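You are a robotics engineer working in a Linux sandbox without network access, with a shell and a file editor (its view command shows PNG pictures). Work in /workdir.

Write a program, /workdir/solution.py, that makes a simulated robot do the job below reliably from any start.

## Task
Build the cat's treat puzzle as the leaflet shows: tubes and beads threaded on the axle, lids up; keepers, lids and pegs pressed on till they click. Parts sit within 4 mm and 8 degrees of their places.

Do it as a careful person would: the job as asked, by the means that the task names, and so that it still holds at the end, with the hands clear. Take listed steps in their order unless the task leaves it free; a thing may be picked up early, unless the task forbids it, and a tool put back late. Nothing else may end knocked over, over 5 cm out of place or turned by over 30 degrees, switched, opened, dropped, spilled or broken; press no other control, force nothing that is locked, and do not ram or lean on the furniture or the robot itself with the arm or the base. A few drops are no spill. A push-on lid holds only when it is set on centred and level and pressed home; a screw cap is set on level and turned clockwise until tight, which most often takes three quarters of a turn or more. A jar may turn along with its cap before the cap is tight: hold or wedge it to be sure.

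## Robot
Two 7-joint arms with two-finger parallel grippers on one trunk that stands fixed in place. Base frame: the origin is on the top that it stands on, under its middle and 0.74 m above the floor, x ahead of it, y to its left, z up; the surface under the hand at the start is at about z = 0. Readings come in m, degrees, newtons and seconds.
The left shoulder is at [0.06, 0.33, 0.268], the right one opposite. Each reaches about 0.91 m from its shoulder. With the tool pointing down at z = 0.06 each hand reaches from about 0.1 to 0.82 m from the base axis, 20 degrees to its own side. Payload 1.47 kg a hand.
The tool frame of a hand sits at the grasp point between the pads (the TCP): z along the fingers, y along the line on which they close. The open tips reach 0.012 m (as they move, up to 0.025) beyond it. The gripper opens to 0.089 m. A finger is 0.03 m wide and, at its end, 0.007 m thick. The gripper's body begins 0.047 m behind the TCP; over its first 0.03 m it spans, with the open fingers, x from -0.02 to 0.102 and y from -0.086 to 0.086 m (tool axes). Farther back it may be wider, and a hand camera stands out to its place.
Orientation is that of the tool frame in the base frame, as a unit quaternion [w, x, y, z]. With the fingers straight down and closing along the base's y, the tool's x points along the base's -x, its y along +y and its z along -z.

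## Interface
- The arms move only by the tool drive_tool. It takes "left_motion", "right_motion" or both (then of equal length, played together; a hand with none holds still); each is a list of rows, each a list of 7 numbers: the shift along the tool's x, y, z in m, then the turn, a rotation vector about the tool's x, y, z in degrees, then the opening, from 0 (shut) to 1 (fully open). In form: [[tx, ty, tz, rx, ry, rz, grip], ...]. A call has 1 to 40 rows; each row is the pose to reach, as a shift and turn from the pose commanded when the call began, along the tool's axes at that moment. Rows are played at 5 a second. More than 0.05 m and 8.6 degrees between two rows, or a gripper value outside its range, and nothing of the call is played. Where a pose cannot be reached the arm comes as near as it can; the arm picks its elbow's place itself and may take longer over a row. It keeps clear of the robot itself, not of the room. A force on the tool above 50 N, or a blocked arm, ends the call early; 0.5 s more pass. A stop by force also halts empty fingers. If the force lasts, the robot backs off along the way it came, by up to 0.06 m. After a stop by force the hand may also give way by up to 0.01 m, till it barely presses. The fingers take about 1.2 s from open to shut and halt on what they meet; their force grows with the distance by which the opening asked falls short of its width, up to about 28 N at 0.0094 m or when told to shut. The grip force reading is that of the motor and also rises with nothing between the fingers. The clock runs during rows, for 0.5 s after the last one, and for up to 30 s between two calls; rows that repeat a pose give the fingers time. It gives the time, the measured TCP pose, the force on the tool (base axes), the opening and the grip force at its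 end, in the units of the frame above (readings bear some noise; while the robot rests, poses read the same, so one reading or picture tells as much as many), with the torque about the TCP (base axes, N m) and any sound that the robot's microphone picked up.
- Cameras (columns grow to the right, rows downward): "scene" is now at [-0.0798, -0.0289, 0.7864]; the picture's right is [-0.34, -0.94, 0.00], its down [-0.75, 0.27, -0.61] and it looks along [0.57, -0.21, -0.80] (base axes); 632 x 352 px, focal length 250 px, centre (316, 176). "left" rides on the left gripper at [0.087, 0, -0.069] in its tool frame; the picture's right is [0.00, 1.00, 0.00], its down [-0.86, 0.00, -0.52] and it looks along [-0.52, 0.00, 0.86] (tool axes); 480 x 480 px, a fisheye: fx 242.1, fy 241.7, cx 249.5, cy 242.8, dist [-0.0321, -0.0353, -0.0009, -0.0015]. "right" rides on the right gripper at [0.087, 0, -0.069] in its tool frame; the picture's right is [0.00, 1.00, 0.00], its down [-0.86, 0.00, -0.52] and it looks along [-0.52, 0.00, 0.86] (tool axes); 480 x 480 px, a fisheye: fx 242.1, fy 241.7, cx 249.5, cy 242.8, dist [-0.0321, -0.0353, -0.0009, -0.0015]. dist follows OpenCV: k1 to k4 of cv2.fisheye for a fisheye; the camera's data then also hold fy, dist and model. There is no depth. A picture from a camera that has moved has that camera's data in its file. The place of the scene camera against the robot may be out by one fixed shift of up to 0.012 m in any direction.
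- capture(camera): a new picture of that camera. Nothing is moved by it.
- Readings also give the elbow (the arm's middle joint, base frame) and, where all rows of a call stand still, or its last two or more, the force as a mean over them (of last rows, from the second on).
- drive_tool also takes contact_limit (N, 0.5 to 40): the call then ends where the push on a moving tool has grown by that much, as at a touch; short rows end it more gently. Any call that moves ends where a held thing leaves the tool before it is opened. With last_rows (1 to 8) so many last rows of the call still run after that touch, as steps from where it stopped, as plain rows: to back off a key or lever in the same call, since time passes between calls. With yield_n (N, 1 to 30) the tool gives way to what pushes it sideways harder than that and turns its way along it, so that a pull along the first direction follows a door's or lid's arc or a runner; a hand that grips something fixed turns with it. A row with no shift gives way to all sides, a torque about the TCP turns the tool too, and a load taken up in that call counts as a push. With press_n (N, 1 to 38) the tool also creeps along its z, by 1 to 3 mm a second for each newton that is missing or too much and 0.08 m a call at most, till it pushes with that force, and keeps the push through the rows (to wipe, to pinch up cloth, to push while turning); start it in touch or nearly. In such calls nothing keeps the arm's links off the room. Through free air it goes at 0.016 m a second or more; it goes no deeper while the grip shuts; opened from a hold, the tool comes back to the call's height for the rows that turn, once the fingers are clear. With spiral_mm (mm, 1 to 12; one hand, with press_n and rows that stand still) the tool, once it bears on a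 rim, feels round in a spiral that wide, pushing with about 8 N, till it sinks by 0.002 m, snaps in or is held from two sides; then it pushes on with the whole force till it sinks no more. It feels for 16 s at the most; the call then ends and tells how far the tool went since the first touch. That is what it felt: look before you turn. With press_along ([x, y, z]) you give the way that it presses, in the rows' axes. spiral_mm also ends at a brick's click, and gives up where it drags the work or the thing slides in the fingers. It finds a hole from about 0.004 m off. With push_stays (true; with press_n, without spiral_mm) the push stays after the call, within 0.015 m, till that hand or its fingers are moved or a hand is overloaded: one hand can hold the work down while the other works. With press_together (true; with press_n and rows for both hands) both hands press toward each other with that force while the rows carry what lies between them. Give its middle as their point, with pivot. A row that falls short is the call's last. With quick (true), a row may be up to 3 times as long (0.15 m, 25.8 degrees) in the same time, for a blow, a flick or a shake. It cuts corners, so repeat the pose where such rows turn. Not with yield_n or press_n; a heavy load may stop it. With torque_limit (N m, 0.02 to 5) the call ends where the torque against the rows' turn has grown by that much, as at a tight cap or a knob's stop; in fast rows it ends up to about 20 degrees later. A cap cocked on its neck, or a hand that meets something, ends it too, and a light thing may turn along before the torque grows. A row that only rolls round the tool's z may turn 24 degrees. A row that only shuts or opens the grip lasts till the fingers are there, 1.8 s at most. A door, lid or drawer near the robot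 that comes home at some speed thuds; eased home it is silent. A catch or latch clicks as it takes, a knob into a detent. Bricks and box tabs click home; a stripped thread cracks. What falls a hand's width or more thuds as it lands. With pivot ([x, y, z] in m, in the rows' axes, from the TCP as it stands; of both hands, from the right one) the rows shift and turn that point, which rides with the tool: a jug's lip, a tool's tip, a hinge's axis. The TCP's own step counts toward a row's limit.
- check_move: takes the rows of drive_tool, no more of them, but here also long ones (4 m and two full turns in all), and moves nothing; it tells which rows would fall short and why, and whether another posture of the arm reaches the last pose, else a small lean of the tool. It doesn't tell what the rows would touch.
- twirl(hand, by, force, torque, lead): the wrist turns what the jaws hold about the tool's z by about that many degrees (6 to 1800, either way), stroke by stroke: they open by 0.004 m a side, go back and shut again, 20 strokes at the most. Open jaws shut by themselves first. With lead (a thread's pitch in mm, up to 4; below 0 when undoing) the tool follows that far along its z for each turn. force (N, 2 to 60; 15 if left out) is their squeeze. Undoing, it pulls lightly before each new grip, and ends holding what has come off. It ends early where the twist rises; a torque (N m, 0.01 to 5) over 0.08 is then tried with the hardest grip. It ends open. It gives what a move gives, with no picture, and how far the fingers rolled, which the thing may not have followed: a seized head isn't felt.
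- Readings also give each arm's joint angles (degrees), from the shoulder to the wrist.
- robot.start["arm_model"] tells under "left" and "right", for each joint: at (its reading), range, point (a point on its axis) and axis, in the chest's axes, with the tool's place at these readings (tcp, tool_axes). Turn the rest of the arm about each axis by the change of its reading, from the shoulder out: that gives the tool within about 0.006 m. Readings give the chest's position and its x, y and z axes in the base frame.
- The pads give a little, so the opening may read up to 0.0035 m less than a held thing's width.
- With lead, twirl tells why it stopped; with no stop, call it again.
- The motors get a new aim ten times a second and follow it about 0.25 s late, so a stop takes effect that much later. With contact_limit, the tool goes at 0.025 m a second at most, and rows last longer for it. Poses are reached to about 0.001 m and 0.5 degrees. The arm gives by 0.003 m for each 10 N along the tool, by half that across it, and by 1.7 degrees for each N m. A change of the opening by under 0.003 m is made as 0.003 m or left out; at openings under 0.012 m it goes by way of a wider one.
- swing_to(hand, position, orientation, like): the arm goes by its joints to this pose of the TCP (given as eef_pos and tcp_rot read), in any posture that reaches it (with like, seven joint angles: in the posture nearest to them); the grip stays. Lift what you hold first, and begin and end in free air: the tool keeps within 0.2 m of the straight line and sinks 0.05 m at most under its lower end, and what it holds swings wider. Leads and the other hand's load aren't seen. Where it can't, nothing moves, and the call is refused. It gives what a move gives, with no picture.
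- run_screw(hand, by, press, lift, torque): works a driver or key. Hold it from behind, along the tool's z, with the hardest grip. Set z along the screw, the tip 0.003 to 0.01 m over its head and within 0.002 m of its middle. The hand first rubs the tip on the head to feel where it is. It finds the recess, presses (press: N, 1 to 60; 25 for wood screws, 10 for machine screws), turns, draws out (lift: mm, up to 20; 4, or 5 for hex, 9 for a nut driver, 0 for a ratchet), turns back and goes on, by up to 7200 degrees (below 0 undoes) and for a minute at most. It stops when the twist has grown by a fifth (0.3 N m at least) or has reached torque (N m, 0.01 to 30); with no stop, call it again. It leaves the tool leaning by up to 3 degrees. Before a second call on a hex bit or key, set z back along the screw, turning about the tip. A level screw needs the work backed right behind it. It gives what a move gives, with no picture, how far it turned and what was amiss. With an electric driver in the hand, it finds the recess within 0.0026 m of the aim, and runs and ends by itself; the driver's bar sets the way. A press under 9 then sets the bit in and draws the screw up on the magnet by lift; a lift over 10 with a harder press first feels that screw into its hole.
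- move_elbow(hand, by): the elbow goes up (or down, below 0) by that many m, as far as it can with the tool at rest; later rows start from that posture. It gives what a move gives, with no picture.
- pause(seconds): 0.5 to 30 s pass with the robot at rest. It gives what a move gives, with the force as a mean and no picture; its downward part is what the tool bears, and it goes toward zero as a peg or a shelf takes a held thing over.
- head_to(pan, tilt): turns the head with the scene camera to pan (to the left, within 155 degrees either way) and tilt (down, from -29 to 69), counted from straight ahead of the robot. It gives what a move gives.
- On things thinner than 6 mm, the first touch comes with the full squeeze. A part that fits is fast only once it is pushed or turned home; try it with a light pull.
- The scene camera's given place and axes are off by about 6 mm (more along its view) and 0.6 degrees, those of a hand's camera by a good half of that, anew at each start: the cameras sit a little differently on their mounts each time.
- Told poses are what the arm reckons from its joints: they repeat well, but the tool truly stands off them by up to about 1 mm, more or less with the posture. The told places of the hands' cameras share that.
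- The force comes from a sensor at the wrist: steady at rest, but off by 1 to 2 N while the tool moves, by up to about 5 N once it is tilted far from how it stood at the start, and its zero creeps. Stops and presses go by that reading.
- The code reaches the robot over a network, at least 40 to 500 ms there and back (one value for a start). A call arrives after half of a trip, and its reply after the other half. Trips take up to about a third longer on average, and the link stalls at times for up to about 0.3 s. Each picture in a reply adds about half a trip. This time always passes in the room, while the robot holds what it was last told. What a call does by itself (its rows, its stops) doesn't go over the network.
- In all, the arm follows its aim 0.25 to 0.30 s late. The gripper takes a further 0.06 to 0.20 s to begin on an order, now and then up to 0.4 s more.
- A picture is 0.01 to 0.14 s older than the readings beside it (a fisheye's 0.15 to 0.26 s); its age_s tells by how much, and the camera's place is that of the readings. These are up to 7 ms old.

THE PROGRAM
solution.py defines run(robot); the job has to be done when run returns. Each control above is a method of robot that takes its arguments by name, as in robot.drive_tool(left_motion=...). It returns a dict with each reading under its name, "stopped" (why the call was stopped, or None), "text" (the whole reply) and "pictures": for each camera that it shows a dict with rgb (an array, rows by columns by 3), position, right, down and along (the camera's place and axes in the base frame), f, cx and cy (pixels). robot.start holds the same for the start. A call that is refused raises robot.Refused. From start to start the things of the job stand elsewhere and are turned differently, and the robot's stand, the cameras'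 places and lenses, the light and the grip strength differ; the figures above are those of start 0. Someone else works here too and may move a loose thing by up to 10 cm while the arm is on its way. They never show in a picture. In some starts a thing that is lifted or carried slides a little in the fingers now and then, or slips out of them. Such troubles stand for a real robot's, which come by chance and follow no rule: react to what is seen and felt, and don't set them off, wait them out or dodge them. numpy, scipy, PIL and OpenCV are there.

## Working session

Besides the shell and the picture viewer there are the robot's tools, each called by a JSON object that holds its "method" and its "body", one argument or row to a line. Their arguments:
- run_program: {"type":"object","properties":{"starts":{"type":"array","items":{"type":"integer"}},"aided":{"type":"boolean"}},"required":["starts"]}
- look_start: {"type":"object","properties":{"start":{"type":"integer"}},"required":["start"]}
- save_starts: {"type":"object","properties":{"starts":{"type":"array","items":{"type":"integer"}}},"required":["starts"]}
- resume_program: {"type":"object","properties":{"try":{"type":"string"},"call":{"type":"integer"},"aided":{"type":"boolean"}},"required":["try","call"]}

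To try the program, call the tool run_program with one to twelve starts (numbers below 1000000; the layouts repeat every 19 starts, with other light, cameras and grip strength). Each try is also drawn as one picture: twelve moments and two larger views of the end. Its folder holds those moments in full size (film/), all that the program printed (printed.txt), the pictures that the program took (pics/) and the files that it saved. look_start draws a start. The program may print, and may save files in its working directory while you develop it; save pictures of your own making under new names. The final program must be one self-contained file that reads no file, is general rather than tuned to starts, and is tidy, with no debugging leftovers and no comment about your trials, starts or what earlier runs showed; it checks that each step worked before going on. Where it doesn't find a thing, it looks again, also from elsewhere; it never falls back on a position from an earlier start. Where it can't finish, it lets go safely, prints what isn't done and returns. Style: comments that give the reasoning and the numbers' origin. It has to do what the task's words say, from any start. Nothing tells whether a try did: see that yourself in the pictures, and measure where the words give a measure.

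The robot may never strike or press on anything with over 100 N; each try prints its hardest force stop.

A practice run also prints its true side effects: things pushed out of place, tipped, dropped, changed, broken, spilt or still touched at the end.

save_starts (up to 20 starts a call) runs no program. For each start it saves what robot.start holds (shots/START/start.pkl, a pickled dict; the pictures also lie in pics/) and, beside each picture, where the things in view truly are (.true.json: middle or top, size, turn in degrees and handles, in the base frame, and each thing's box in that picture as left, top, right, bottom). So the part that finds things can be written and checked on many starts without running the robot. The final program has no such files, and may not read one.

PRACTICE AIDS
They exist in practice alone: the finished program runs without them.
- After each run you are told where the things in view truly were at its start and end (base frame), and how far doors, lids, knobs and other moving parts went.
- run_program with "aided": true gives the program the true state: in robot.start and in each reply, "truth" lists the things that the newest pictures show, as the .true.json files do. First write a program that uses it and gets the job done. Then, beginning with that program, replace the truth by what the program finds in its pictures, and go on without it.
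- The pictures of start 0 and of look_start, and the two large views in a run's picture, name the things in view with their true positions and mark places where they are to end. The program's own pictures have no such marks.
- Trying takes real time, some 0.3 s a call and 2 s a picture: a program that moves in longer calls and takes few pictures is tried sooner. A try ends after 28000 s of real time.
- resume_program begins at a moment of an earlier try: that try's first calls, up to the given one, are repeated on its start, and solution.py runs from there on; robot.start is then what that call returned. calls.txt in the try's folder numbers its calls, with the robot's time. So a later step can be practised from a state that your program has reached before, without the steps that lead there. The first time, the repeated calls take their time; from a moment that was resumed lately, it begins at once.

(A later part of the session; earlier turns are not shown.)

```bash
cd /workdir/dev && ls && wc -l core.py parts.py motion.py job.py && md5sum ../solution.py && cat ../runs/065_start1000/printed.txt | head -50; ls ../runs/065_start1000 ; ls ../runs/065_start1000/pics | wc -l
```

```text
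axh.py
bak018
bak022
bak023
bak025
bak037
bak042
bak056
bak064
cal0.npy
core.py
core_old.py
dbg.py
drop.py
e1.py
e10.py
e2.py
e3.py
e4.py
e5.py
e6.py
e7.py
e8.py
e9.py
ed.py
extra.py
fake.py
final.sh
fl.py
hook.py
job.py
job_013.py
kin.py
lg
lib0.py
lint.py
loads.pkl
mk.sh
mont.py
motion.py
moved.py
old
opt.py
parts.py
rs.sh
sd.sh
sm.sh
t1.py
t2.py
t20.py
t21.py
t22.py
t23.py
t24.py
t25.py
t26.py
t27.py
t28.py
t29.py
t3.py
t30.py
t31.py
t32.py
t33.py
t34.py
t35.py
t4.py
t40.py
t41.py
t42.py
t43.py
t44.py
t45.py
t46.py
t47.py
t48.py
t49.py
t5.py
t50.py
t51.py
t52.py
t53.py
t54.py
t55.py
t6.py
t60.py
t61.py
t62.py
t7.py
t70.py
t71.py
t72.py
t73.py
t74.py
t75.py
t76.py
t77.py
t78.py
t79.py
t8.py
t80.py
t81.py
t82.py
t83.py
t84.py
t85.py
t86.py
t87.py
t88.py
t9.py
vis.py
x.py
x1.py
   462 core.py
   246 parts.py
   255 motion.py
  1011 job.py
  1974 total
e92be7077f85fb4c16ca7f51062c536c  ../solution.py
centre_axle: the axle doesn't stand out evenly
fit_keeper: the base's place stays in doubt
fit_lid: the lid is not where it seemed to be, or out of reach
fit_lid: the lid is not where it seemed to be, or out of reach
fit_lid: the lid is not where it seemed to be, or out of reach
fit_lid: the lid is not where it seemed to be, or out of reach
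fit_lid: the lid is not where it seemed to be, or out of reach
fit_lid: the lid is not where it seemed to be, or out of reach
fit_lid: the lid is not where it seemed to be, or out of reach
fit_lid: the lid is not where it seemed to be, or out of reach
fit_lid: the lid is not where it seemed to be, or out of reach
fit_lid: the lid is not where it seemed to be, or out of reach
fit_lid: the lid is not where it seemed to be, or out of reach
fit_lid: the lid is not where it seemed to be, or out of reach
Not done: lid on the purple tube, peg 1, peg 2, peg 3, peg 4, cup, finding all parts in their places at the end
calls.txt
film
film.png
pics
printed.txt
solution.py
338
```

```bash
cd /workdir/dev && sed -n 1,420p job.py
```

```text
# ---------------------------------------------------------------- the job

# Where the hands search: the middle of the top, and its right and left thirds with the parts that lie there.
MIDDLE = np.array([0.53, -0.2, PLATE_TOP])
RIGHT_SIDE, RIGHT_KIT = np.array([0.54, -0.56, MAT]), [UPRIGHT] * 2 + [KEEPER] * 2 + [PEG] * 4 + [BEAD] * 2 + [CUP]
LEFT_SIDE, LEFT_KIT = np.array([0.55, 0.13, MAT]), [AXLE, PURPLE, GREEN, ORANGE] + [LID] * 3
# Bare wood that both hands reach, between the left mat and the robot.
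BARE = np.array([0.29, 0.18, TOP])
TOUR = [np.array([x, y, MAT]) for x in (0.48, 0.66) for y in (-0.6, -0.33, -0.06, 0.2)] + [BARE]
# Distance, yaw and pitch of the views of the base from which each camera's mount is worked out.
CALIBRATION = {"right": [(0.28, 0, -25), (0.25, 90, -15), (0.2, 45, 15), (0.25, -80, -15), (0.18, 0, -20)],
               "left": [(0.28, 0, -20), (0.28, 80, 0), (0.2, 20, -10), (0.27, -100, -31), (0.25, -50, -35)]}
# Offsets in steps for feeling round an opening that was missed: the aim itself, then two rings.
FEEL = np.array([(0, 0)] + [(r * np.cos(a), r * np.sin(a)) for r in (1, 2) for a in np.arange(6 * r) * np.pi / (3 * r)])


class Thing:
    """One of the kit's parts. home is where it was first found, seat its place on the base once it is there.
    snags are points beside it that the fingers have to keep clear of, as seen or felt."""

    def __init__(self, part, pose):
        self.part, self.pose, self.known, self.snags = part, pose, False, []
        self.home = self.seat = self.taken_from = None

    @property
    def skin(self):
        return self.pose * self.part.skin

    @property
    def spot(self):
        """The place under its middle, no lower than a mat."""
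        skin = self.skin
        return np.r_[(skin.min(0) + skin.max(0))[:2] / 2, max(skin[:, 2].min(), MAT)]

    @property
    def askew(self):
        return self.pose.tilt > 3 or min(abs(self.pose.p[2] - z) for z in LEVELS) > 0.003

    def holds(self, towards, pitches=None):
        """The hand's poses for taking it, in its own frame: first those at the first pitch and a heading near towards."""
        pitches = pitches or self.part.pitches
        options = sorted((abs(wrap(self.pose.yaw + yaw - towards)) + 4 * abs(pitch - pitches[0]), yaw, pitch)
                         for yaw in range(0, 360, min(self.part.period, 180) or 15) for pitch in pitches)
        return [self.part.hold(yaw, pitch) for _, yaw, pitch in options]


class Job:
    def __init__(self, robot):
        self.left = Hand(robot, "left", tool((0.42, 0.52, 0.3), 0))
        self.right = Hand(robot, "right", tool((0.48, -0.52, 0.28), 0))
        self.base = Thing(BASE, Pose(MIDDLE))
        self.train = Thing(TRAIN, Pose(BARE))
        self.kit = [Thing(part, Pose(RIGHT_SIDE)) for part in RIGHT_KIT]
        self.kit += [Thing(part, Pose(LEFT_SIDE)) for part in LEFT_KIT] + [self.train]
        self.threaded, self.tube_places = [], {}
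        self.axle = self.loose(AXLE)[0]
        self.bench, self.spots = None, []
        # The left corner of the easel's foot; until it is measured, as far out as it could be.
        self.easel = 0.37, 0.06

    def loose(self, part):
        return [thing for thing in self.kit if thing.part.kind is part and not thing.seat and thing not in self.threaded]

    def other(self, hand):
        return self.left if hand is self.right else self.right

    def free_hands(self, thing):
        """The empty hands, the one nearer to thing first."""
        return sorted((hand for hand in (self.right, self.left) if not hand.load),
                      key=lambda hand: np.linalg.norm(hand.shoulder - thing.pose.p))

    # ------------------------------------------------------------ getting about

    def clutter(self, hand, without):
        """Points on the known things and their stands, on the other hand if it has to stay,
        and on the leaflet's easel and the basin that stand before the robot."""
        other = self.other(hand)
        # The easel leans back by 25 degrees and may stand askew by 7.
        points = [[(min(self.easel[0] + 0.12 * along, 0.37) - 0.46 * z, self.easel[1] - along, z)
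                   for along in np.arange(0, 0.52, 0.02) for z in np.arange(0, 0.29, 0.02)],
                  [(0.36, y, 0.1) for y in np.arange(-0.76, -0.44, 0.02)]]
        points += [thing.skin for thing in [self.base] + self.kit if thing.known and thing is not without]
        points += [thing.home * solid.skin for thing in self.kit if thing.home for solid in STANDS.get(thing.part.kind, ())]
        points += [other.pose * solid.skin for solid in other.shape() if other.load]
        return np.vstack(points)

    def workable(self, p):
        return (0.05 if p[1] > self.easel[1] + 0.02 else self.easel[0] - 0.01) < p[0] < 0.85

    @staticmethod
    def clearance(solids, poses, points):
        near = [pose.inverse() * points[np.linalg.norm(points - pose.p, axis=1) < 0.28] for pose in poses]
        near = np.vstack(near + [[(1, 1, 1)]])
        return min(solid.distance(near).min() for solid in solids)

    def route(self, hand, goal, clear=0.015):
        """Stations on the way to goal, clear above all that lies under it. A load is kept low, so that it can't fall
        far: its way bends round what is tall, and the hand turns early or late. An empty hand goes straight,
        and higher than any part could be that was moved meanwhile."""
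        start, load = hand.pose, hand.load
        chord = (goal.p - start.p) * (1, 1, 0)
        turns = [pose.R for pose in [start] + hand.path(start, goal, np.inf)]
        strides = int(np.linalg.norm(chord) / (0.027 if load else 0.04)) + 1
        count = strides + len(turns) - 1 if load else max(strides + 1, len(turns))
        line, lane = np.linspace(start.p, goal.p, count), 0.01 * np.cross(Z, unit(chord + 1e-9))
        held = hand.in_hand * load.part.skin if load else np.zeros((1, 3))
        body = thinned(np.vstack([solid.skin for solid in hand.shape()] + [held]), 0.01)
        relief = Relief(self.clutter(hand, load), PLATE_TOP)

        def lowest(places, R):
            return relief.depth(places[..., None, :] * (1, 1, 0) + body @ R.T).max(-1) + clear

        def risk(places, R):
            """How far it would fall. Being over another part, or near the top's far edge or the easel, adds to that."""
            beneath = relief.depth(places * (1, 1, 0) + R @ held.mean(0) * (1, 1, 0))
            outlying = np.maximum(abs(places[:, 0] - MIDDLE[0]) - 0.12, 0)
            return lowest(places, R) + (held @ R[2]).min() + 2 * beneath + 2 * outlying

        def stations(places, turned):
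            places = np.vstack([start.p, places[1:-1], goal.p])
            z = np.array([lowest(p, R) for p, R in zip(places, turned)])
            z = np.maximum(z, np.r_[start.p[2], np.zeros(count - 2), goal.p[2]] if load else np.maximum(line[:, 2], 0.18))
            # It climbs at 45 degrees and is up a stride early, as the arm cuts corners.
            gone = np.cumsum(np.linalg.norm(np.diff(places[:, :2], axis=0, prepend=places[:1, :2]), axis=1))
            z = (z - np.maximum(abs(gone - gone[:, None]) - 0.03, 0)).max(1)
            return [Pose([*p[:2], height], R) for p, height, R in zip(places, z, turned)]
        options = [(np.inf, np.zeros(count), [turns[k] for k in np.linspace(0.5, len(turns) - 0.5, count).astype(int)])]
        for lead in np.unique(np.linspace(0, strides - 1, 5).astype(int)) if load else ():
            turned = [turns[k] for k in np.clip(np.arange(count) - lead, 0, len(turns) - 1)]
            lanes = np.arange(-22, 23)[:, None] * lane
            offsets, cost = cheapest_lanes(np.array([risk(p + lanes, R) for p, R in zip(line, turned)]))
            options.append((cost, offsets, turned))
        for _, offsets, turned in sorted(options, key=lambda option: option[0]):
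            way = stations(line + np.convolve(offsets, (0.25, 0.5, 0.25), "full")[1:-1, None] * lane, turned)
            if all(hand.at_ease(pose) for pose in way[2:-2:3]):
                break
        way = stations(np.array([hand.nearest(pose).p for pose in way]), turned)
        return way[:1] + way + way[-1:]

    def carry(self, hand, goal):
        """Slowly and by feel, since a load that slides down in the fingers would be dragged through what lies below.
        After a touch the load is looked at, and goes on higher. Returns the goal, put right for any slide."""
        place = goal * hand.in_hand
        for clear in 0.015, 0.025, 0.04, 0.06:
            goal = self.holding(hand, place)
            if hand.follow(self.route(hand, goal, clear) + [goal] * 2, contact_limit=4):
                return goal
            self.check_load(hand, self.look(hand))
        raise Mishap(f"the {hand.load.part.name} doesn't get to its place")

    def travel(self, hand, goal):
        other = self.other(hand)
        if not other.load and goal is not hand.rest and np.linalg.norm(other.pose.p - other.rest.p) > 0.02:
            self.travel(other, other.rest)
        if hand.twisted and not hand.load:
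            hand.straighten()
        if len(hand.path(hand.pose.shifted((goal.p - hand.pose.p) * Z), goal, 0.02)) > 1:
            if hand.load:
                goal = self.carry(hand, goal)
            elif not hand.follow(self.route(hand, goal)) or hand.twisted:
                hand.straighten()
                if not hand.follow(self.route(hand, goal)):
                    raise Mishap(f"the {hand.side} arm fell short")
        if not hand.is_at(goal, 0.002):
            hand.move(goal)
        hand.raise_elbow()

    def look(self, hand, pose=None):
        if pose:
            self.travel(hand, pose)
        hand.calm()
        view = hand.picture()
        view.screens += [(thing.part.solids, thing.pose, thing.part.patches) for thing in self.kit
                         if thing.known and np.linalg.norm((thing.pose.p - view.eye.p)[:2]) < 0.25]
        return view

    def overlook(self, hand, at, distance):
        """A view from as nearly straight above as the wrist allows, with the fingers wide open and so out of the
        picture's middle. A hand with a load stays turned as it is, or the tubes could slide off the axle."""
        at = np.array([max(at[0], 0.4 if at[1] < self.easel[1] + 0.08 else 0.28), at[1], at[2]])
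        if hand.load:
            pose = hand.nearest(sighting(at, distance, hand.pose.R))
        else:
            poses = [hand.nearest(looking(at, distance, hand.outwards(at), pitch)) for pitch in (OVERHEAD, -20, -10)]
            pose, hand.opening = next(filter(hand.at_ease, poses), poses[-1]), FULL_OPENING
        points = self.clutter(hand, hand.load)
        while pose.p[2] < 0.3 and self.clearance(hand.shape(), [pose], points) < 0.02:
            pose = hand.nearest(pose.shifted(0.02 * Z))
        return self.look(hand, pose)

    # ------------------------------------------------------------ finding things

    def seek_base(self, hand):
        """Its outline can't tell which way round it stands; its sockets are on the side of the robot."""
        shapes = [standing((0, 0, TOP), yaw) for yaw in range(0, 180, 6)]
        for aside, distance in ((0, 0.34), (0.06 * X, 0.38), (0.1 * Y, 0.38), (-0.1 * Y, 0.38)):
            view = self.overlook(hand, self.base.pose.p + aside, distance)
            for guess in search(BASE.patches[0], [view], self.base.pose.p, 0.2, shapes, 2):
                pose, match = refine(BASE.patches, [view], guess, (20, 20, 5, 0, 0, 8), reaches=(12, 5, 2))
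                if match > 0.6:
                    return self.put_base(pose)
        raise Mishap("the base is not to be seen")

    def put_base(self, pose):
        self.base.pose, self.base.known = standing([*pose.p[:2], TOP], pose.yaw), True
        for thing in self.kit:
            if thing.seat:
                thing.pose = self.base.pose * thing.seat

    def check_base(self, hand, view):
        """Bring the base's place up to date. Returns how far it has moved."""
        before = self.base.pose
        pose, match = refine(BASE.patches, [view], before, (5, 5, 0, 0, 0, 3))
        if match < 0.65:
            self.seek_base(hand)
            return np.inf
        self.put_base(pose)
        return np.linalg.norm(self.base.pose * SOCKET - before * SOCKET)

    def calibrate(self, hand):
        """The camera sits some 4 mm and 0.4 degrees off its told place; only the true one makes all views agree."""
        self.seek_base(hand)
        at = self.base.pose.p + PLATE_TOP * Z + (0.05 * Y if hand is self.left else 0)
        views = [self.look(hand, hand.nearest(looking(at, *sight))) for sight in CALIBRATION[hand.side]]

        def arrange(u):
            hand.mount[:] = u[:6] * np.repeat([0.004, 0.007], 3)
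            pose = self.base.pose.nudged(np.r_[u[6:9] * (0.01, 0.01, 0.001), 0, 0, u[9] * 0.05])
            return [(BASE.patches[0], view, pose) for view in views] + [(OPEN_FINGERS, view, view.hand) for view in views]
        u, _ = fit(arrange, 10, (14, 8, 4, 2))
        pose = arrange(u)[0][2]
        if min(refine(BASE.patches, [view], pose, (0.1, 0, 0, 0, 0, 0), reaches=(2,))[1] for view in views) < 0.5:
            hand.mount[:] = 0
            raise Mishap("the views of the base don't agree")
        self.put_base(pose)

    def identify(self, thing, views, around, radius, leaning):
        """Take thing to be the best fit whose place no other thing takes up, in the room or in all the pictures.
        Holes that are seen as well count for more than a bare outline that fits a little better."""
        others = [other for other in self.kit if other.known and other is not thing]
        count = 3 + sum(other.part.kind is thing.part.kind for other in others)

        def vacant(part, pose):
            core = pose * (0.7 * part.skin + 0.3 * part.skin.mean(0))
            for other in others:
                back, solids = other.pose.inverse(), other.part.solids
                sights = [(back * view.eye.p, back * core.mean(0, keepdims=True)) for view in views]
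                in_line = all(any(solid.blocks(*sight) for solid in solids) for sight in sights)
                shared = np.any([solid.distance(back * core) < 0 for solid in solids], 0).mean()
                if shared > 0.2 or in_line and other.part.kind is part.kind:
                    return False
            # A scrap of an outline fits anywhere, so most of it has to show in one picture.
            return max(view.shows(core, None).mean() for view in views) > 0.6
        fits = [(match + 0.1 * len(part.patches), part, pose)
                for part in (thing.part.kind.attitudes if thing.home else [thing.part])
                for pose, match in part.find(views, around, radius, count, leaning)
                if match > 0.7 and self.workable(pose.p) and vacant(part, pose)]
        thing.known = bool(fits)
        if fits:
            _, thing.part, thing.pose = max(fits, key=lambda fitted: fitted[0])
            thing.home = thing.home or thing.pose

    def sweep(self, hand, around):
        """Pairs of views from above, each with its middle: of around from several sides, then all over the top.
        Where something tall stands at around, what was dropped may lie on that."""
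        perch = Relief(self.clutter(hand, None), MAT).depth(around * (1, 1, 0))
        around = np.r_[around[:2], MAT]
        tour = sorted(TOUR, key=lambda middle: np.linalg.norm(middle - around))
        pairs = [(around, Y), (around, X), *((middle, X + Y) for middle in tour), (around, X - Y)]
        if perch > 0.05:
            pairs.insert(1, (np.r_[around[:2], perch], Y))
        for middle, way in pairs:
            yield middle, [self.overlook(hand, middle + side * 0.06 * unit(way), 0.33) for side in (-1, 1)]

    def survey(self, hand, around, things):
        for middle, views in self.sweep(hand, around):
            for thing in things:
                if not thing.known:
                    self.identify(thing, views, middle, 0.24, leaning=False)
            if all(thing.known for thing in things):
                return
        raise Mishap("not found: " + ", ".join(thing.part.name for thing in things if not thing.known))

    def examine(self, thing, leaning=False):
        """Whether it is really there, and which way up, shows only from close by."""
        at, thing.known = thing.spot, True
        views = [self.overlook(self.free_hands(thing)[0], at + side * 0.05 * Y, 0.21) for side in (-1, 1)]
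        for view in views:
            view.screens = [screen for screen in view.screens if screen[1] is not thing.pose]
        self.identify(thing, views, at, 0.03, leaning)
        if thing.known and thing.part is KEEPER:
            # The brightness of its top varies by 8 % at most, that of its hollow by 13 % at least.
            top = thing.pose * (np.array(list(product(range(-8, 9, 2), range(-20, 21, 2), [14.5]))) * MM)
            shades = [darkness(view.sample(view.project(top)))[view.shows(top, None)] for view in views]
            if any(len(shade) > 100 and shade.std() > 0.11 for shade in shades):
                thing.part = UPENDED[KEEPER]
        if thing.known:
            thing.snags += thing.part.ledges(views, thing.pose)
        return views

    def track_down(self, thing):
        """Find a thing that was moved or dropped, however it lies. Returns close views of it."""
        last = thing.part, thing.pose
        for middle, views in self.sweep(self.free_hands(thing)[0], thing.spot):
            self.identify(thing, views, middle, 0.24, leaning=True)
            if thing.known:
                views = self.examine(thing, leaning=True)
            if thing.known:
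                return views
        thing.part, thing.pose = last
        raise Mishap(f"not found: {thing.part.name}")

    def find_again(self, first):
        """What moved it may have moved the loose things around it as well, and those would be in the fingers' way."""
        lost = [] if first.known else [first]
        for thing in lost:
            views = self.track_down(thing)
            for other in self.kit:
                near = other.known and other.pose.p[2] < 0.02 and np.linalg.norm(other.pose.p - thing.pose.p) < 0.15
                if near and other not in lost + self.threaded + [self.axle] and not other.seat:
                    pose, match = likeliest(other.part.check(view, other.pose) for view in views)
                    if match < 0.5 or np.linalg.norm(pose.p - other.pose.p) > 0.004:
                        other.known = False
                        lost.append(other)

    def lay_out_bench(self):
        """The line on which the axle is threaded: its tip at the bench's origin, the rest along x. It runs aslant,
        so that the right wrist stays in front of the easel, and leaves room for the last tube at the top's left edge."""
        view = self.overlook(self.left, BARE, 0.36)
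        steps, lanes = np.arange(0, 0.3, 0.002), np.arange(-0.04, 0.041, 0.01)

        def bare(way):
            places = BARE + steps[:, None] * way + lanes[:, None, None] * np.cross(Z, way)
            return np.median(steps[np.argmax(WOOD(view.sample(view.project(places))) < 0.5, axis=1)])
        left, right, ahead = bare(Y), bare(-Y), bare(X)
        if left + right < 0.33 or ahead < 0.05:
            raise Mishap("no room to thread the axle")
        self.bench = standing(BARE + (min(ahead - 0.085, 0.05), left - 0.19, 0), 100)
        end = BARE[1] - right
        foot = np.array([[(x, end - y, TOP) for x in np.arange(0.38, 0.28, -0.002)] for y in (0.01, 0.02, 0.03)])
        white = np.median(whiteness(view.sample(view.project(foot))), 0)
        self.easel = foot[0, np.argmax(white > white.max() - 0.7), 0] + 0.003, end + 0.005
        # Level places for setting a part down: on the bench, and wherever one stood at first.
        self.spots = [self.bench * (x, y, 0) for x in np.arange(-0.06, 0.13, 0.03) for y in (0, 0.03)]
        self.spots += [thing.home.p for thing in self.kit if thing.home and thing.part not in STANDS]

    # ------------------------------------------------------------ taking and leaving

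    def room(self, hand, pose, opening, width, points):
        """How much room the hand has on its way down to pose, and as it closes. A pose that the arm can't take
        at ease has none to spare, and so is a last resort."""
        if not (hand.reaches(pose) and hand.reaches(pose.shifted(0.12 * Z))):
            return -np.inf
        return min(self.clearance(hand.shape(opening), [pose.shifted(z * Z) for z in np.arange(0, 0.11, 0.02)], points),
                   self.clearance(hand_shape(width), [pose], points) + 0.002,
                   hand.wrist_room(pose, points), np.inf if hand.at_ease(pose) else 0)

    def surroundings(self, hand, thing):
        """The clutter round thing, without the plate or mat that it lies on."""
        points = np.vstack([self.clutter(hand, thing), *thing.snags])
        return points[points[:, 2] > min(thing.skin[:, 2].min(), PLATE_TOP) + 0.002]

    def grasp(self, hand, thing, holds):
        """Room, hold and opening: the first of the holds that has 3 mm of room, or else the one with the most."""
        points, plans = self.surroundings(hand, thing), []
        for hold in holds:
            for opening in thing.part.width + np.array([0.018, 0.009]):
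                plans.append((self.room(hand, thing.pose * hold, opening, thing.part.width, points), hold, opening))
                if plans[-1][0] > 0.003:
                    return plans[-1]
        return max(plans, key=lambda plan: plan[0])

    def pick(self, hand, thing, holds):
        """Hover over thing and look, until it is seen where the hand is about to take it; then close on it."""
        part = thing.part
        for _ in range(3):
            room, hold, hand.opening = self.grasp(hand, thing, holds)
            if room == -np.inf:
                break
            pose = thing.pose * hold
            rise = thing.skin[:, 2].max() + 0.03 - (pose * fingertips(part.width))[:, 2].min()
            seen, match = part.check(self.look(hand, pose.shifted(rise * Z)), thing.pose)
            if match < 0.55:
                break
            moved, thing.pose = np.linalg.norm(seen.p - thing.pose.p), seen
            if moved < 0.008:
                return self.close_on(hand, thing, seen * hold)
        thing.known = False
        raise Mishap(f"the {part.name} is not where it seemed to be, or out of reach")

    def close_on(self, hand, thing, pose):
        part, opening = thing.part, hand.opening
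        thing.known = False
        hand.move(pose.shifted((hand.pose.p[2] - pose.p[2] - 0.015) * Z))
        met = hand.touch(pose, step=0.005) > 0.003
        if not met:
            hand.grip(0)
            if isinstance(part, Makeshift) and hand.width > 0.006:
                part.width = hand.width
        if met or abs(hand.width - part.width) > 0.004:
            hand.grip(opening)
            thing.snags += list(hand.pose * fingertips(opening + 0.007))
            raise Mishap(f"the fingers met something beside the {part.name}, or didn't close on it")
        # The fingers centre the part between them and square it up. An upright's sides differ by its pocket.
        yaw = heading(hand.pose)
        if (part.period == 360 or part is UPRIGHT) and abs(wrap(thing.pose.yaw - yaw)) > 90:
            yaw += 180
        held = hand.pose.inverse() * standing(thing.pose.p, yaw)
        hand.load, hand.in_hand = thing, Pose(held.p * (1, 0, 1), held.R)
        hand.held_width, hand.clicked = hand.width, False
        thing.known, thing.snags = True, []
        if not thing.seat:
            thing.taken_from = hand.pose * hand.in_hand

    def clear_out(self, thing):
        """Move a thing that lies askew or hemmed in to a free level place, by the best hold that has room."""
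        around = {hand: self.surroundings(hand, thing) for hand in self.free_hands(thing)}
        parts = [Makeshift(thing.part, thing.pose, thing.pose.yaw + by) for by in range(0, 180, 15)]
```

```bash
cd /workdir/dev && sed -n 420,720p job.py
```

```text
        parts = [Makeshift(thing.part, thing.pose, thing.pose.yaw + by) for by in range(0, 180, 15)]
        options = [(cost, part, hold) for part in parts if part.width < 0.065 for cost, hold in part.rated_holds()]
        # The hand's shape is drawn up to 2 mm too large, so even that much overlap is worth a careful try.
        plan = -0.002, None
        for _, part, hold in sorted(options, key=lambda option: option[0]):
            for hand, points in around.items():
                pose, opening = part.pose * hold, part.width + 0.009
                if plan[0] <= 0.003 and self.clearance(hand_shape(opening), [pose], points) > plan[0]:
                    room = self.room(hand, pose, opening, part.width, points)
                    plan = max(plan, (room, hand, part, hold), key=lambda plan: plan[0])
        if not plan[1]:
            thing.known, thing.snags = False, []
            raise Mishap(f"the fingers don't get at the {thing.part.name}")
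        _, hand, thing.part, hold = plan
        thing.pose = thing.part.pose
        self.pick(hand, thing, [hold])
        thing.taken_from = self.free_spot(hand)
        self.set_down(hand, thing.taken_from)
        self.make_sure(thing)

    def make_sure(self, thing):
        self.examine(thing)
        if not thing.known:
            raise Mishap(f"the {thing.part.name} didn't stay as it was set down")

    def take_by(self, hand, thing, holds):
        """Pick thing up by one of the holds. If none is free, it is first moved, by whichever hand gets at it."""
        room = self.grasp(hand, thing, holds)[0]
        if room < 0.003:
            for carrier in self.free_hands(thing):
                plain = thing.holds(0, (0, -15, -30, -40))
                if self.grasp(carrier, thing, plain)[0] > 0.003:
                    self.pick(carrier, thing, plain)
                    self.set_down(carrier, self.free_spot(carrier, (hand, holds[0])))
                    break
            else:
                if room < 0:
                    self.clear_out(thing)
                    raise Mishap(f"the {thing.part.name} had to be moved first")
        self.pick(hand, thing, holds)

    def stand_up(self, thing):
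        """Find thing if it is lost, and if it has fallen over, bring it back on its foot by quarter turns.
        Lying, its ends may look alike, so the look afterwards may well find it on its head."""
        self.find_again(thing)
        if thing.askew:
            self.clear_out(thing)
        for _ in range(6):
            part, hand = thing.part, self.free_hands(thing)[0]
            if not part.righted:
                return
            self.take_by(hand, thing, part.turning_holds())
            thing.part, hand.in_hand = part.righted, hand.in_hand * part.tip
            thing.taken_from = self.free_spot(hand)
            self.set_down(hand, thing.taken_from)
            if not thing.part.righted:
                self.make_sure(thing)
        raise Mishap(f"the {thing.part.name} doesn't stay on its foot")

    def take(self, hand, thing, towards, pitches=None):
        self.stand_up(thing)
        self.take_by(hand, thing, thing.holds(towards, pitches))

    @staticmethod
    def upright_slide(view, pose):
        """An upright's outline is much the same at any height in the fingers. But along the edges of the face
        that the camera sees, the dark fingers show down to where its top is, less 2 mm for the slanting view."""
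        x = 20 * np.sign((pose.inverse() * view.eye.p)[0])
        lines = np.array([[(x, y, z) for z in range(130, 70, -1)] for y in (-6.8, 6.8, 0)]) * MM
        white = whiteness(view.sample(view.project(pose * lines)))
        return max(np.flatnonzero(white[:2].min(0) < white[2, -1] - 1), default=0) * MM

    def check_load(self, hand, view):
        """A load may slide down in the fingers; believe it where that fits the picture clearly better.
        A tall one has to be set down and taken afresh if it fits nowhere or hangs by its last 12 mm,
        and so has the threaded axle if it can have touched the ground."""
        load, overlap = hand.load, hand.overlap()
        least = self.upright_slide(view, load.pose) if load.part is UPRIGHT else 0
        frame = standing(hand.pose.p, heading(hand.pose))
        fits = [refine(load.part.patches, [view], load.pose.shifted(-drop * Z), (0.3, 0.3, 0.5, 0, 0.5, 0), frame, (3, 2))
                for drop in np.arange(least, max(overlap, least + 0.001), 0.002)]
        pose, match = likeliest(fits)
        if match < max(0.3, 0.1 + 1.1 * fits[0][1]):
            pose, match = load.pose.shifted(-least * Z), fits[0][1]
        slid = load.pose.p[2] - pose.p[2] > (0.012 if load is self.train else overlap - 0.012)
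        askew = load.part.height > 0.04 and overlap > 0.01 and (match < 0.3 or slid)
        load.pose = load.pose.shifted((0.008 - overlap) * Z) if askew else pose
        hand.in_hand = hand.pose.inverse() * load.pose
        if askew:
            if load.part is UPRIGHT:
                load.taken_from = self.free_spot(hand)
            raise Mishap(f"the {load.part.name} has slid in the fingers")

    def holding(self, hand, pose):
        """The hand's pose that puts its load at pose."""
        return pose * hand.in_hand.inverse()

    def let_go(self, hand, spare=0.018):
        rise, hand.load = hand.overlap() + 0.03, None
        hand.grip(hand.width + spare)
        hand.move(hand.pose.shifted(rise * Z), step=0.02)

    def set_down(self, hand, pose):
        """By feel, since the load may hang higher or lower in the fingers than it is taken to."""
        self.travel(hand, self.holding(hand, pose).shifted(0.04 * Z))
        hand.touch(self.holding(hand, pose).shifted(-0.05 * Z))
        hand.load.pose = Pose([*hand.load.pose.p[:2], pose.p[2]], pose.R)
        self.let_go(hand)

    def free_spot(self, hand, *takers):
        """The nearest place with 15 mm of room for the load, for the hand that sets it down,
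        and for the takers: (hand, hold) pairs that are to pick it up there."""
        thing, users = hand.load, [(hand, hand.in_hand.inverse()), *takers]
        points, width = self.clutter(hand, thing), max(thing.part.width, hand.width)
        best = -np.inf, thing.taken_from
        for spot in sorted(self.spots, key=lambda spot: np.linalg.norm(spot - thing.pose.p)):
            poses = [standing(spot, yaw) for yaw in range(0, 360, 20)]
            for pose in sorted(poses, key=lambda pose: sum(abs(user.roll(pose * hold)) ** 2 for user, hold in users)):
                room = self.clearance(thing.part.solids, [pose, pose.shifted(0.04 * Z)], points)
                for user, hold in users:
                    if room > best[0]:
                        room = min(room, self.room(user, pose * hold, width + 0.018, width, points))
                if room > 0.015:
                    return pose
                best = max(best, (room, pose), key=lambda option: option[0])
        return best[1]

    # ------------------------------------------------------------ fitting parts to the base

    def carry_over(self, seat, gap):
        """Bring the right hand's load to gap above its seat, wherever the base is by then."""
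        hand = self.right
        for _ in range(4):
            self.travel(hand, self.holding(hand, self.base.pose * seat).shifted((gap + 0.03) * Z))
            view = self.look(hand)
            self.check_load(hand, view)
            if self.check_base(hand, view) < 0.005:
                return
        raise Mishap("the base's place stays in doubt")

    def above(self, seat):
        return self.right.load.pose.p[2] - (self.base.pose * seat).p[2]

    def lower(self, seat, gap, snug):
        """Put the load into its seat, whose rim is gap higher. It is in once it gets within snug,
        which in a deep seat allows for a slide in the fingers that doesn't show."""
        hand = self.right
        self.carry_over(seat, gap)
        for offset in FEEL[:7]:
            aim = self.holding(hand, self.base.pose * seat).shifted(np.r_[offset * 0.0018, 0])
            # The arm overshoots by half a millimetre the way it goes, so the last stages all go straight down.
            hand.move(aim.shifted((gap + 0.02) * Z), step=0.01)
            hand.touch(aim.shifted(-0.006 * Z), step=0.0025)
            if self.above(seat) > snug:
                self.check_load(hand, self.look(hand))
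            if snug < self.above(seat) < gap - 0.004:
                self.press(9, self.above(seat))
            if self.above(seat) < snug:
                return
            hand.move(hand.pose.shifted((gap + 0.004 - self.above(seat)) * Z), step=0.005)
        raise Mishap(f"the {hand.load.part.name} doesn't go in")

    def press(self, force, depth):
        """Push down until a click, at most with this force and this far."""
        hand = self.right
        start, idle = hand.pose, hand.force
        inward = unit((hand.shoulder - start.p) * (1, 1, 0))
        for _ in range(18):
            push, sunk = hand.force - idle, start.p[2] - hand.pose.p[2]
            if hand.clicked or push[2] > force or sunk > depth or hand.reply["stopped"] and push[2] > 15:
                break
            # Under load the arm gives outwards by 0.4 of what it gives upwards; what is left is steered out.
            astray = 0.6 * (start.p - hand.pose.p) + 0.12 * MM * push
            lean = Rotation.from_matrix(start.R @ hand.pose.R.T).as_rotvec(degrees=True)
            shift = astray * (1, 1, 0) + 0.0022 * (0.35 * inward * (push[2] > 2) - Z)
            hand.steer(Pose(hand.aim.p + shift, turn(lean, 0.6) @ hand.aim.R))
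        hand.steer(hand.pose)

    def click_home(self, thing, seat, gap, snug):
        """Set the load on its seat and press it till it clicks: in the grip as far as friction holds, then with
        shut fingers. One that doesn't click sits askew, and is taken off again."""
        hand = self.right
        self.lower(seat, gap, snug)
        self.press(37, self.above(seat) + 0.001)
        self.settle(thing, seat)
        if not hand.clicked:
            hand.grip(0)
            top = tool(thing.pose.p + (thing.part.height + fingertips(0)[0, 2]) * Z, heading(hand.pose))
            hand.move(top.shifted((snug + 0.012) * Z), step=0.01)
            hand.touch(top.shifted(-0.002 * Z), step=0.002)
            self.press(42, snug + 0.003)
            hand.move(top.shifted(0.04 * Z), step=0.02)
        if not hand.clicked:
            try:
                self.pick(hand, thing, thing.holds(heading(hand.pose), (0,)))
            finally:
                thing.seat = None
            raise Mishap(f"the {thing.part.name} didn't click")

    def settle(self, thing, seat):
        thing.seat, thing.pose = seat, self.base.pose * seat
        self.let_go(self.right, spare=0.014)

    def confirm(self, thing):
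        view = self.look(self.right)
        self.check_base(self.right, view)
        pose, match = thing.part.check(view, thing.pose)
        if match < 0.4 or np.linalg.norm(pose.p - thing.pose.p) > 0.004:
            thing.seat, thing.known = None, False
            raise Mishap(f"the {thing.part.name} doesn't sit in its place")

    def pocket_shade(self, thing):
        """How much darker an upright's top is towards its y than opposite; the dark side is that of its pocket."""
        pose = self.right.nearest(looking(thing.pose.p + UPRIGHT.height * Z, 0.16, wrap(thing.pose.yaw, 180)))
        view = self.look(self.right, pose)
        pose, match = UPRIGHT.check(view, thing.pose)
        thing.known = match > 0.55
        if not thing.known:
            raise Mishap("the upright is not where it seemed to be")
        thing.pose = pose
        line = np.array([(x, y, 128) for x in range(-3, 4) for y in np.arange(4.5, 8, 0.5)]) * MM
        shade = [darkness(view.sample(view.project(pose * (line * (1, side, 1))))).mean() for side in (1, -1)]
        return shade[0] - shade[1]

    def fit_upright(self):
        thing = max(self.loose(UPRIGHT), key=lambda thing: thing.home.p[0])
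        self.stand_up(thing)
        thing.pose = standing(thing.pose.p, wrap(thing.pose.yaw, 180))
        shade = self.pocket_shade(thing)
        # A pocket gives 0.3 or more, the plain foot next to nothing.
        if abs(shade) < 0.15:
            thing.part, thing.pose = UPENDED[UPRIGHT], standing(thing.pose.p, thing.pose.yaw + 90)
            raise Mishap("the upright stands on its head")
        # It goes in with its y along the base's x, so one with the pocket towards y belongs at the base's -x end.
        end = -np.sign(shade)
        if any(other.part is UPRIGHT and other.seat and other.seat.p[0] * end > 0 for other in self.kit):
            end, thing.pose = -end, standing(thing.pose.p, thing.pose.yaw + 180)
        self.take_by(self.right, thing, [UPRIGHT.hold(0, pitch) for pitch in UPRIGHT.pitches])
        # Left with its foot in the holder, it would drag the whole mat along.
        self.check_load(self.right, self.look(self.right, self.right.pose.shifted(0.03 * Z)))
        seat = standing(SOCKET * (end, 1, 1), -90)
        self.lower(seat, 0.026, 0.01)
        self.settle(thing, seat)
        self.confirm(thing)
        # It only counts as seated once its pocket is seen to face the other socket.
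        thing.seat = None
        if self.pocket_shade(thing) * end > 0:
            raise Mishap("the upright's pocket faces outwards")
        thing.seat = seat

    def fit_keeper(self, end):
        thing = self.loose(KEEPER)[0]
        self.take(self.right, thing, 90)
        self.click_home(thing, standing(SOCKET * (end, 1, 0) + 0.1363 * Z), 0.007, 0.004)

    def fit_lid(self, part):
        thing = min(self.loose(LID), key=lambda thing: np.linalg.norm(thing.pose.p - self.right.shoulder))
        self.take(self.right, thing, 90, pitches=(0,))
        self.click_home(thing, self.train.seat.shifted((self.tube_places[part], 0, 0.0814)), 0.007, 0.004)

    def fit_peg(self, stud):
        thing = self.loose(PEG)[0]
        self.take(self.right, thing, 0)
        self.click_home(thing, standing(stud, -90), 0.01, 0.0085)

    def fit_cup(self):
        thing = self.loose(CUP)[0]
        self.take(self.right, thing, 0)
        seat = standing(RING, -90)
        self.lower(seat, 0.007, 0.003)
        self.settle(thing, seat)
        self.confirm(thing)

    # ------------------------------------------------------------ threading

    def axle_tip(self):
        return self.axle.pose * AXLE_TIP

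    def sight_axle(self):
        """From either side of the bench's line, measure the last part on the axle, and the axle itself,
        which can only slide and swivel in the left hand's grip."""
        if not self.left.load:
            raise Mishap("the left hand has lost the axle")
        tip = self.axle_tip()
        views = [self.look(self.right, looking(tip * (-0.04, side, 0), 0.19, self.bench.yaw)) for side in (0.03, -0.07)]
        for thing in self.threaded[-1:]:
            # A bead hangs on the axle and rides along with it, so it is looked for further on as well.
            pose, match = likeliest(refine(thing.part.patches, views, thing.pose.shifted(slid * tip.R[:, 0]),
                                           (4, 4, 0, 0, 0, 6), reaches=(9, 4, 2)) for slid in (0, -0.016, -0.033, 0.016))
            if match < 0.35:
                raise Mishap(f"the {thing.part.name} is not to be seen on the axle")
            thing.pose, thing.known = pose, True
        pose, match = refine(AXLE.patches, views, self.axle.pose, (4, 0.5, 0.3, 0, 0.6, 1),
                             Pose(self.left.pose.p, tip.R), reaches=(12, 6, 3, 2))
        if match < 0.5:
            raise Mishap("the axle's tip is not to be seen")
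        self.axle.pose, self.left.in_hand = pose, self.left.pose.inverse() * pose
        return views

    def cradle_axle(self):
        """Only from its cradles, with 35 mm standing out, can the axle be taken by its very end.
```

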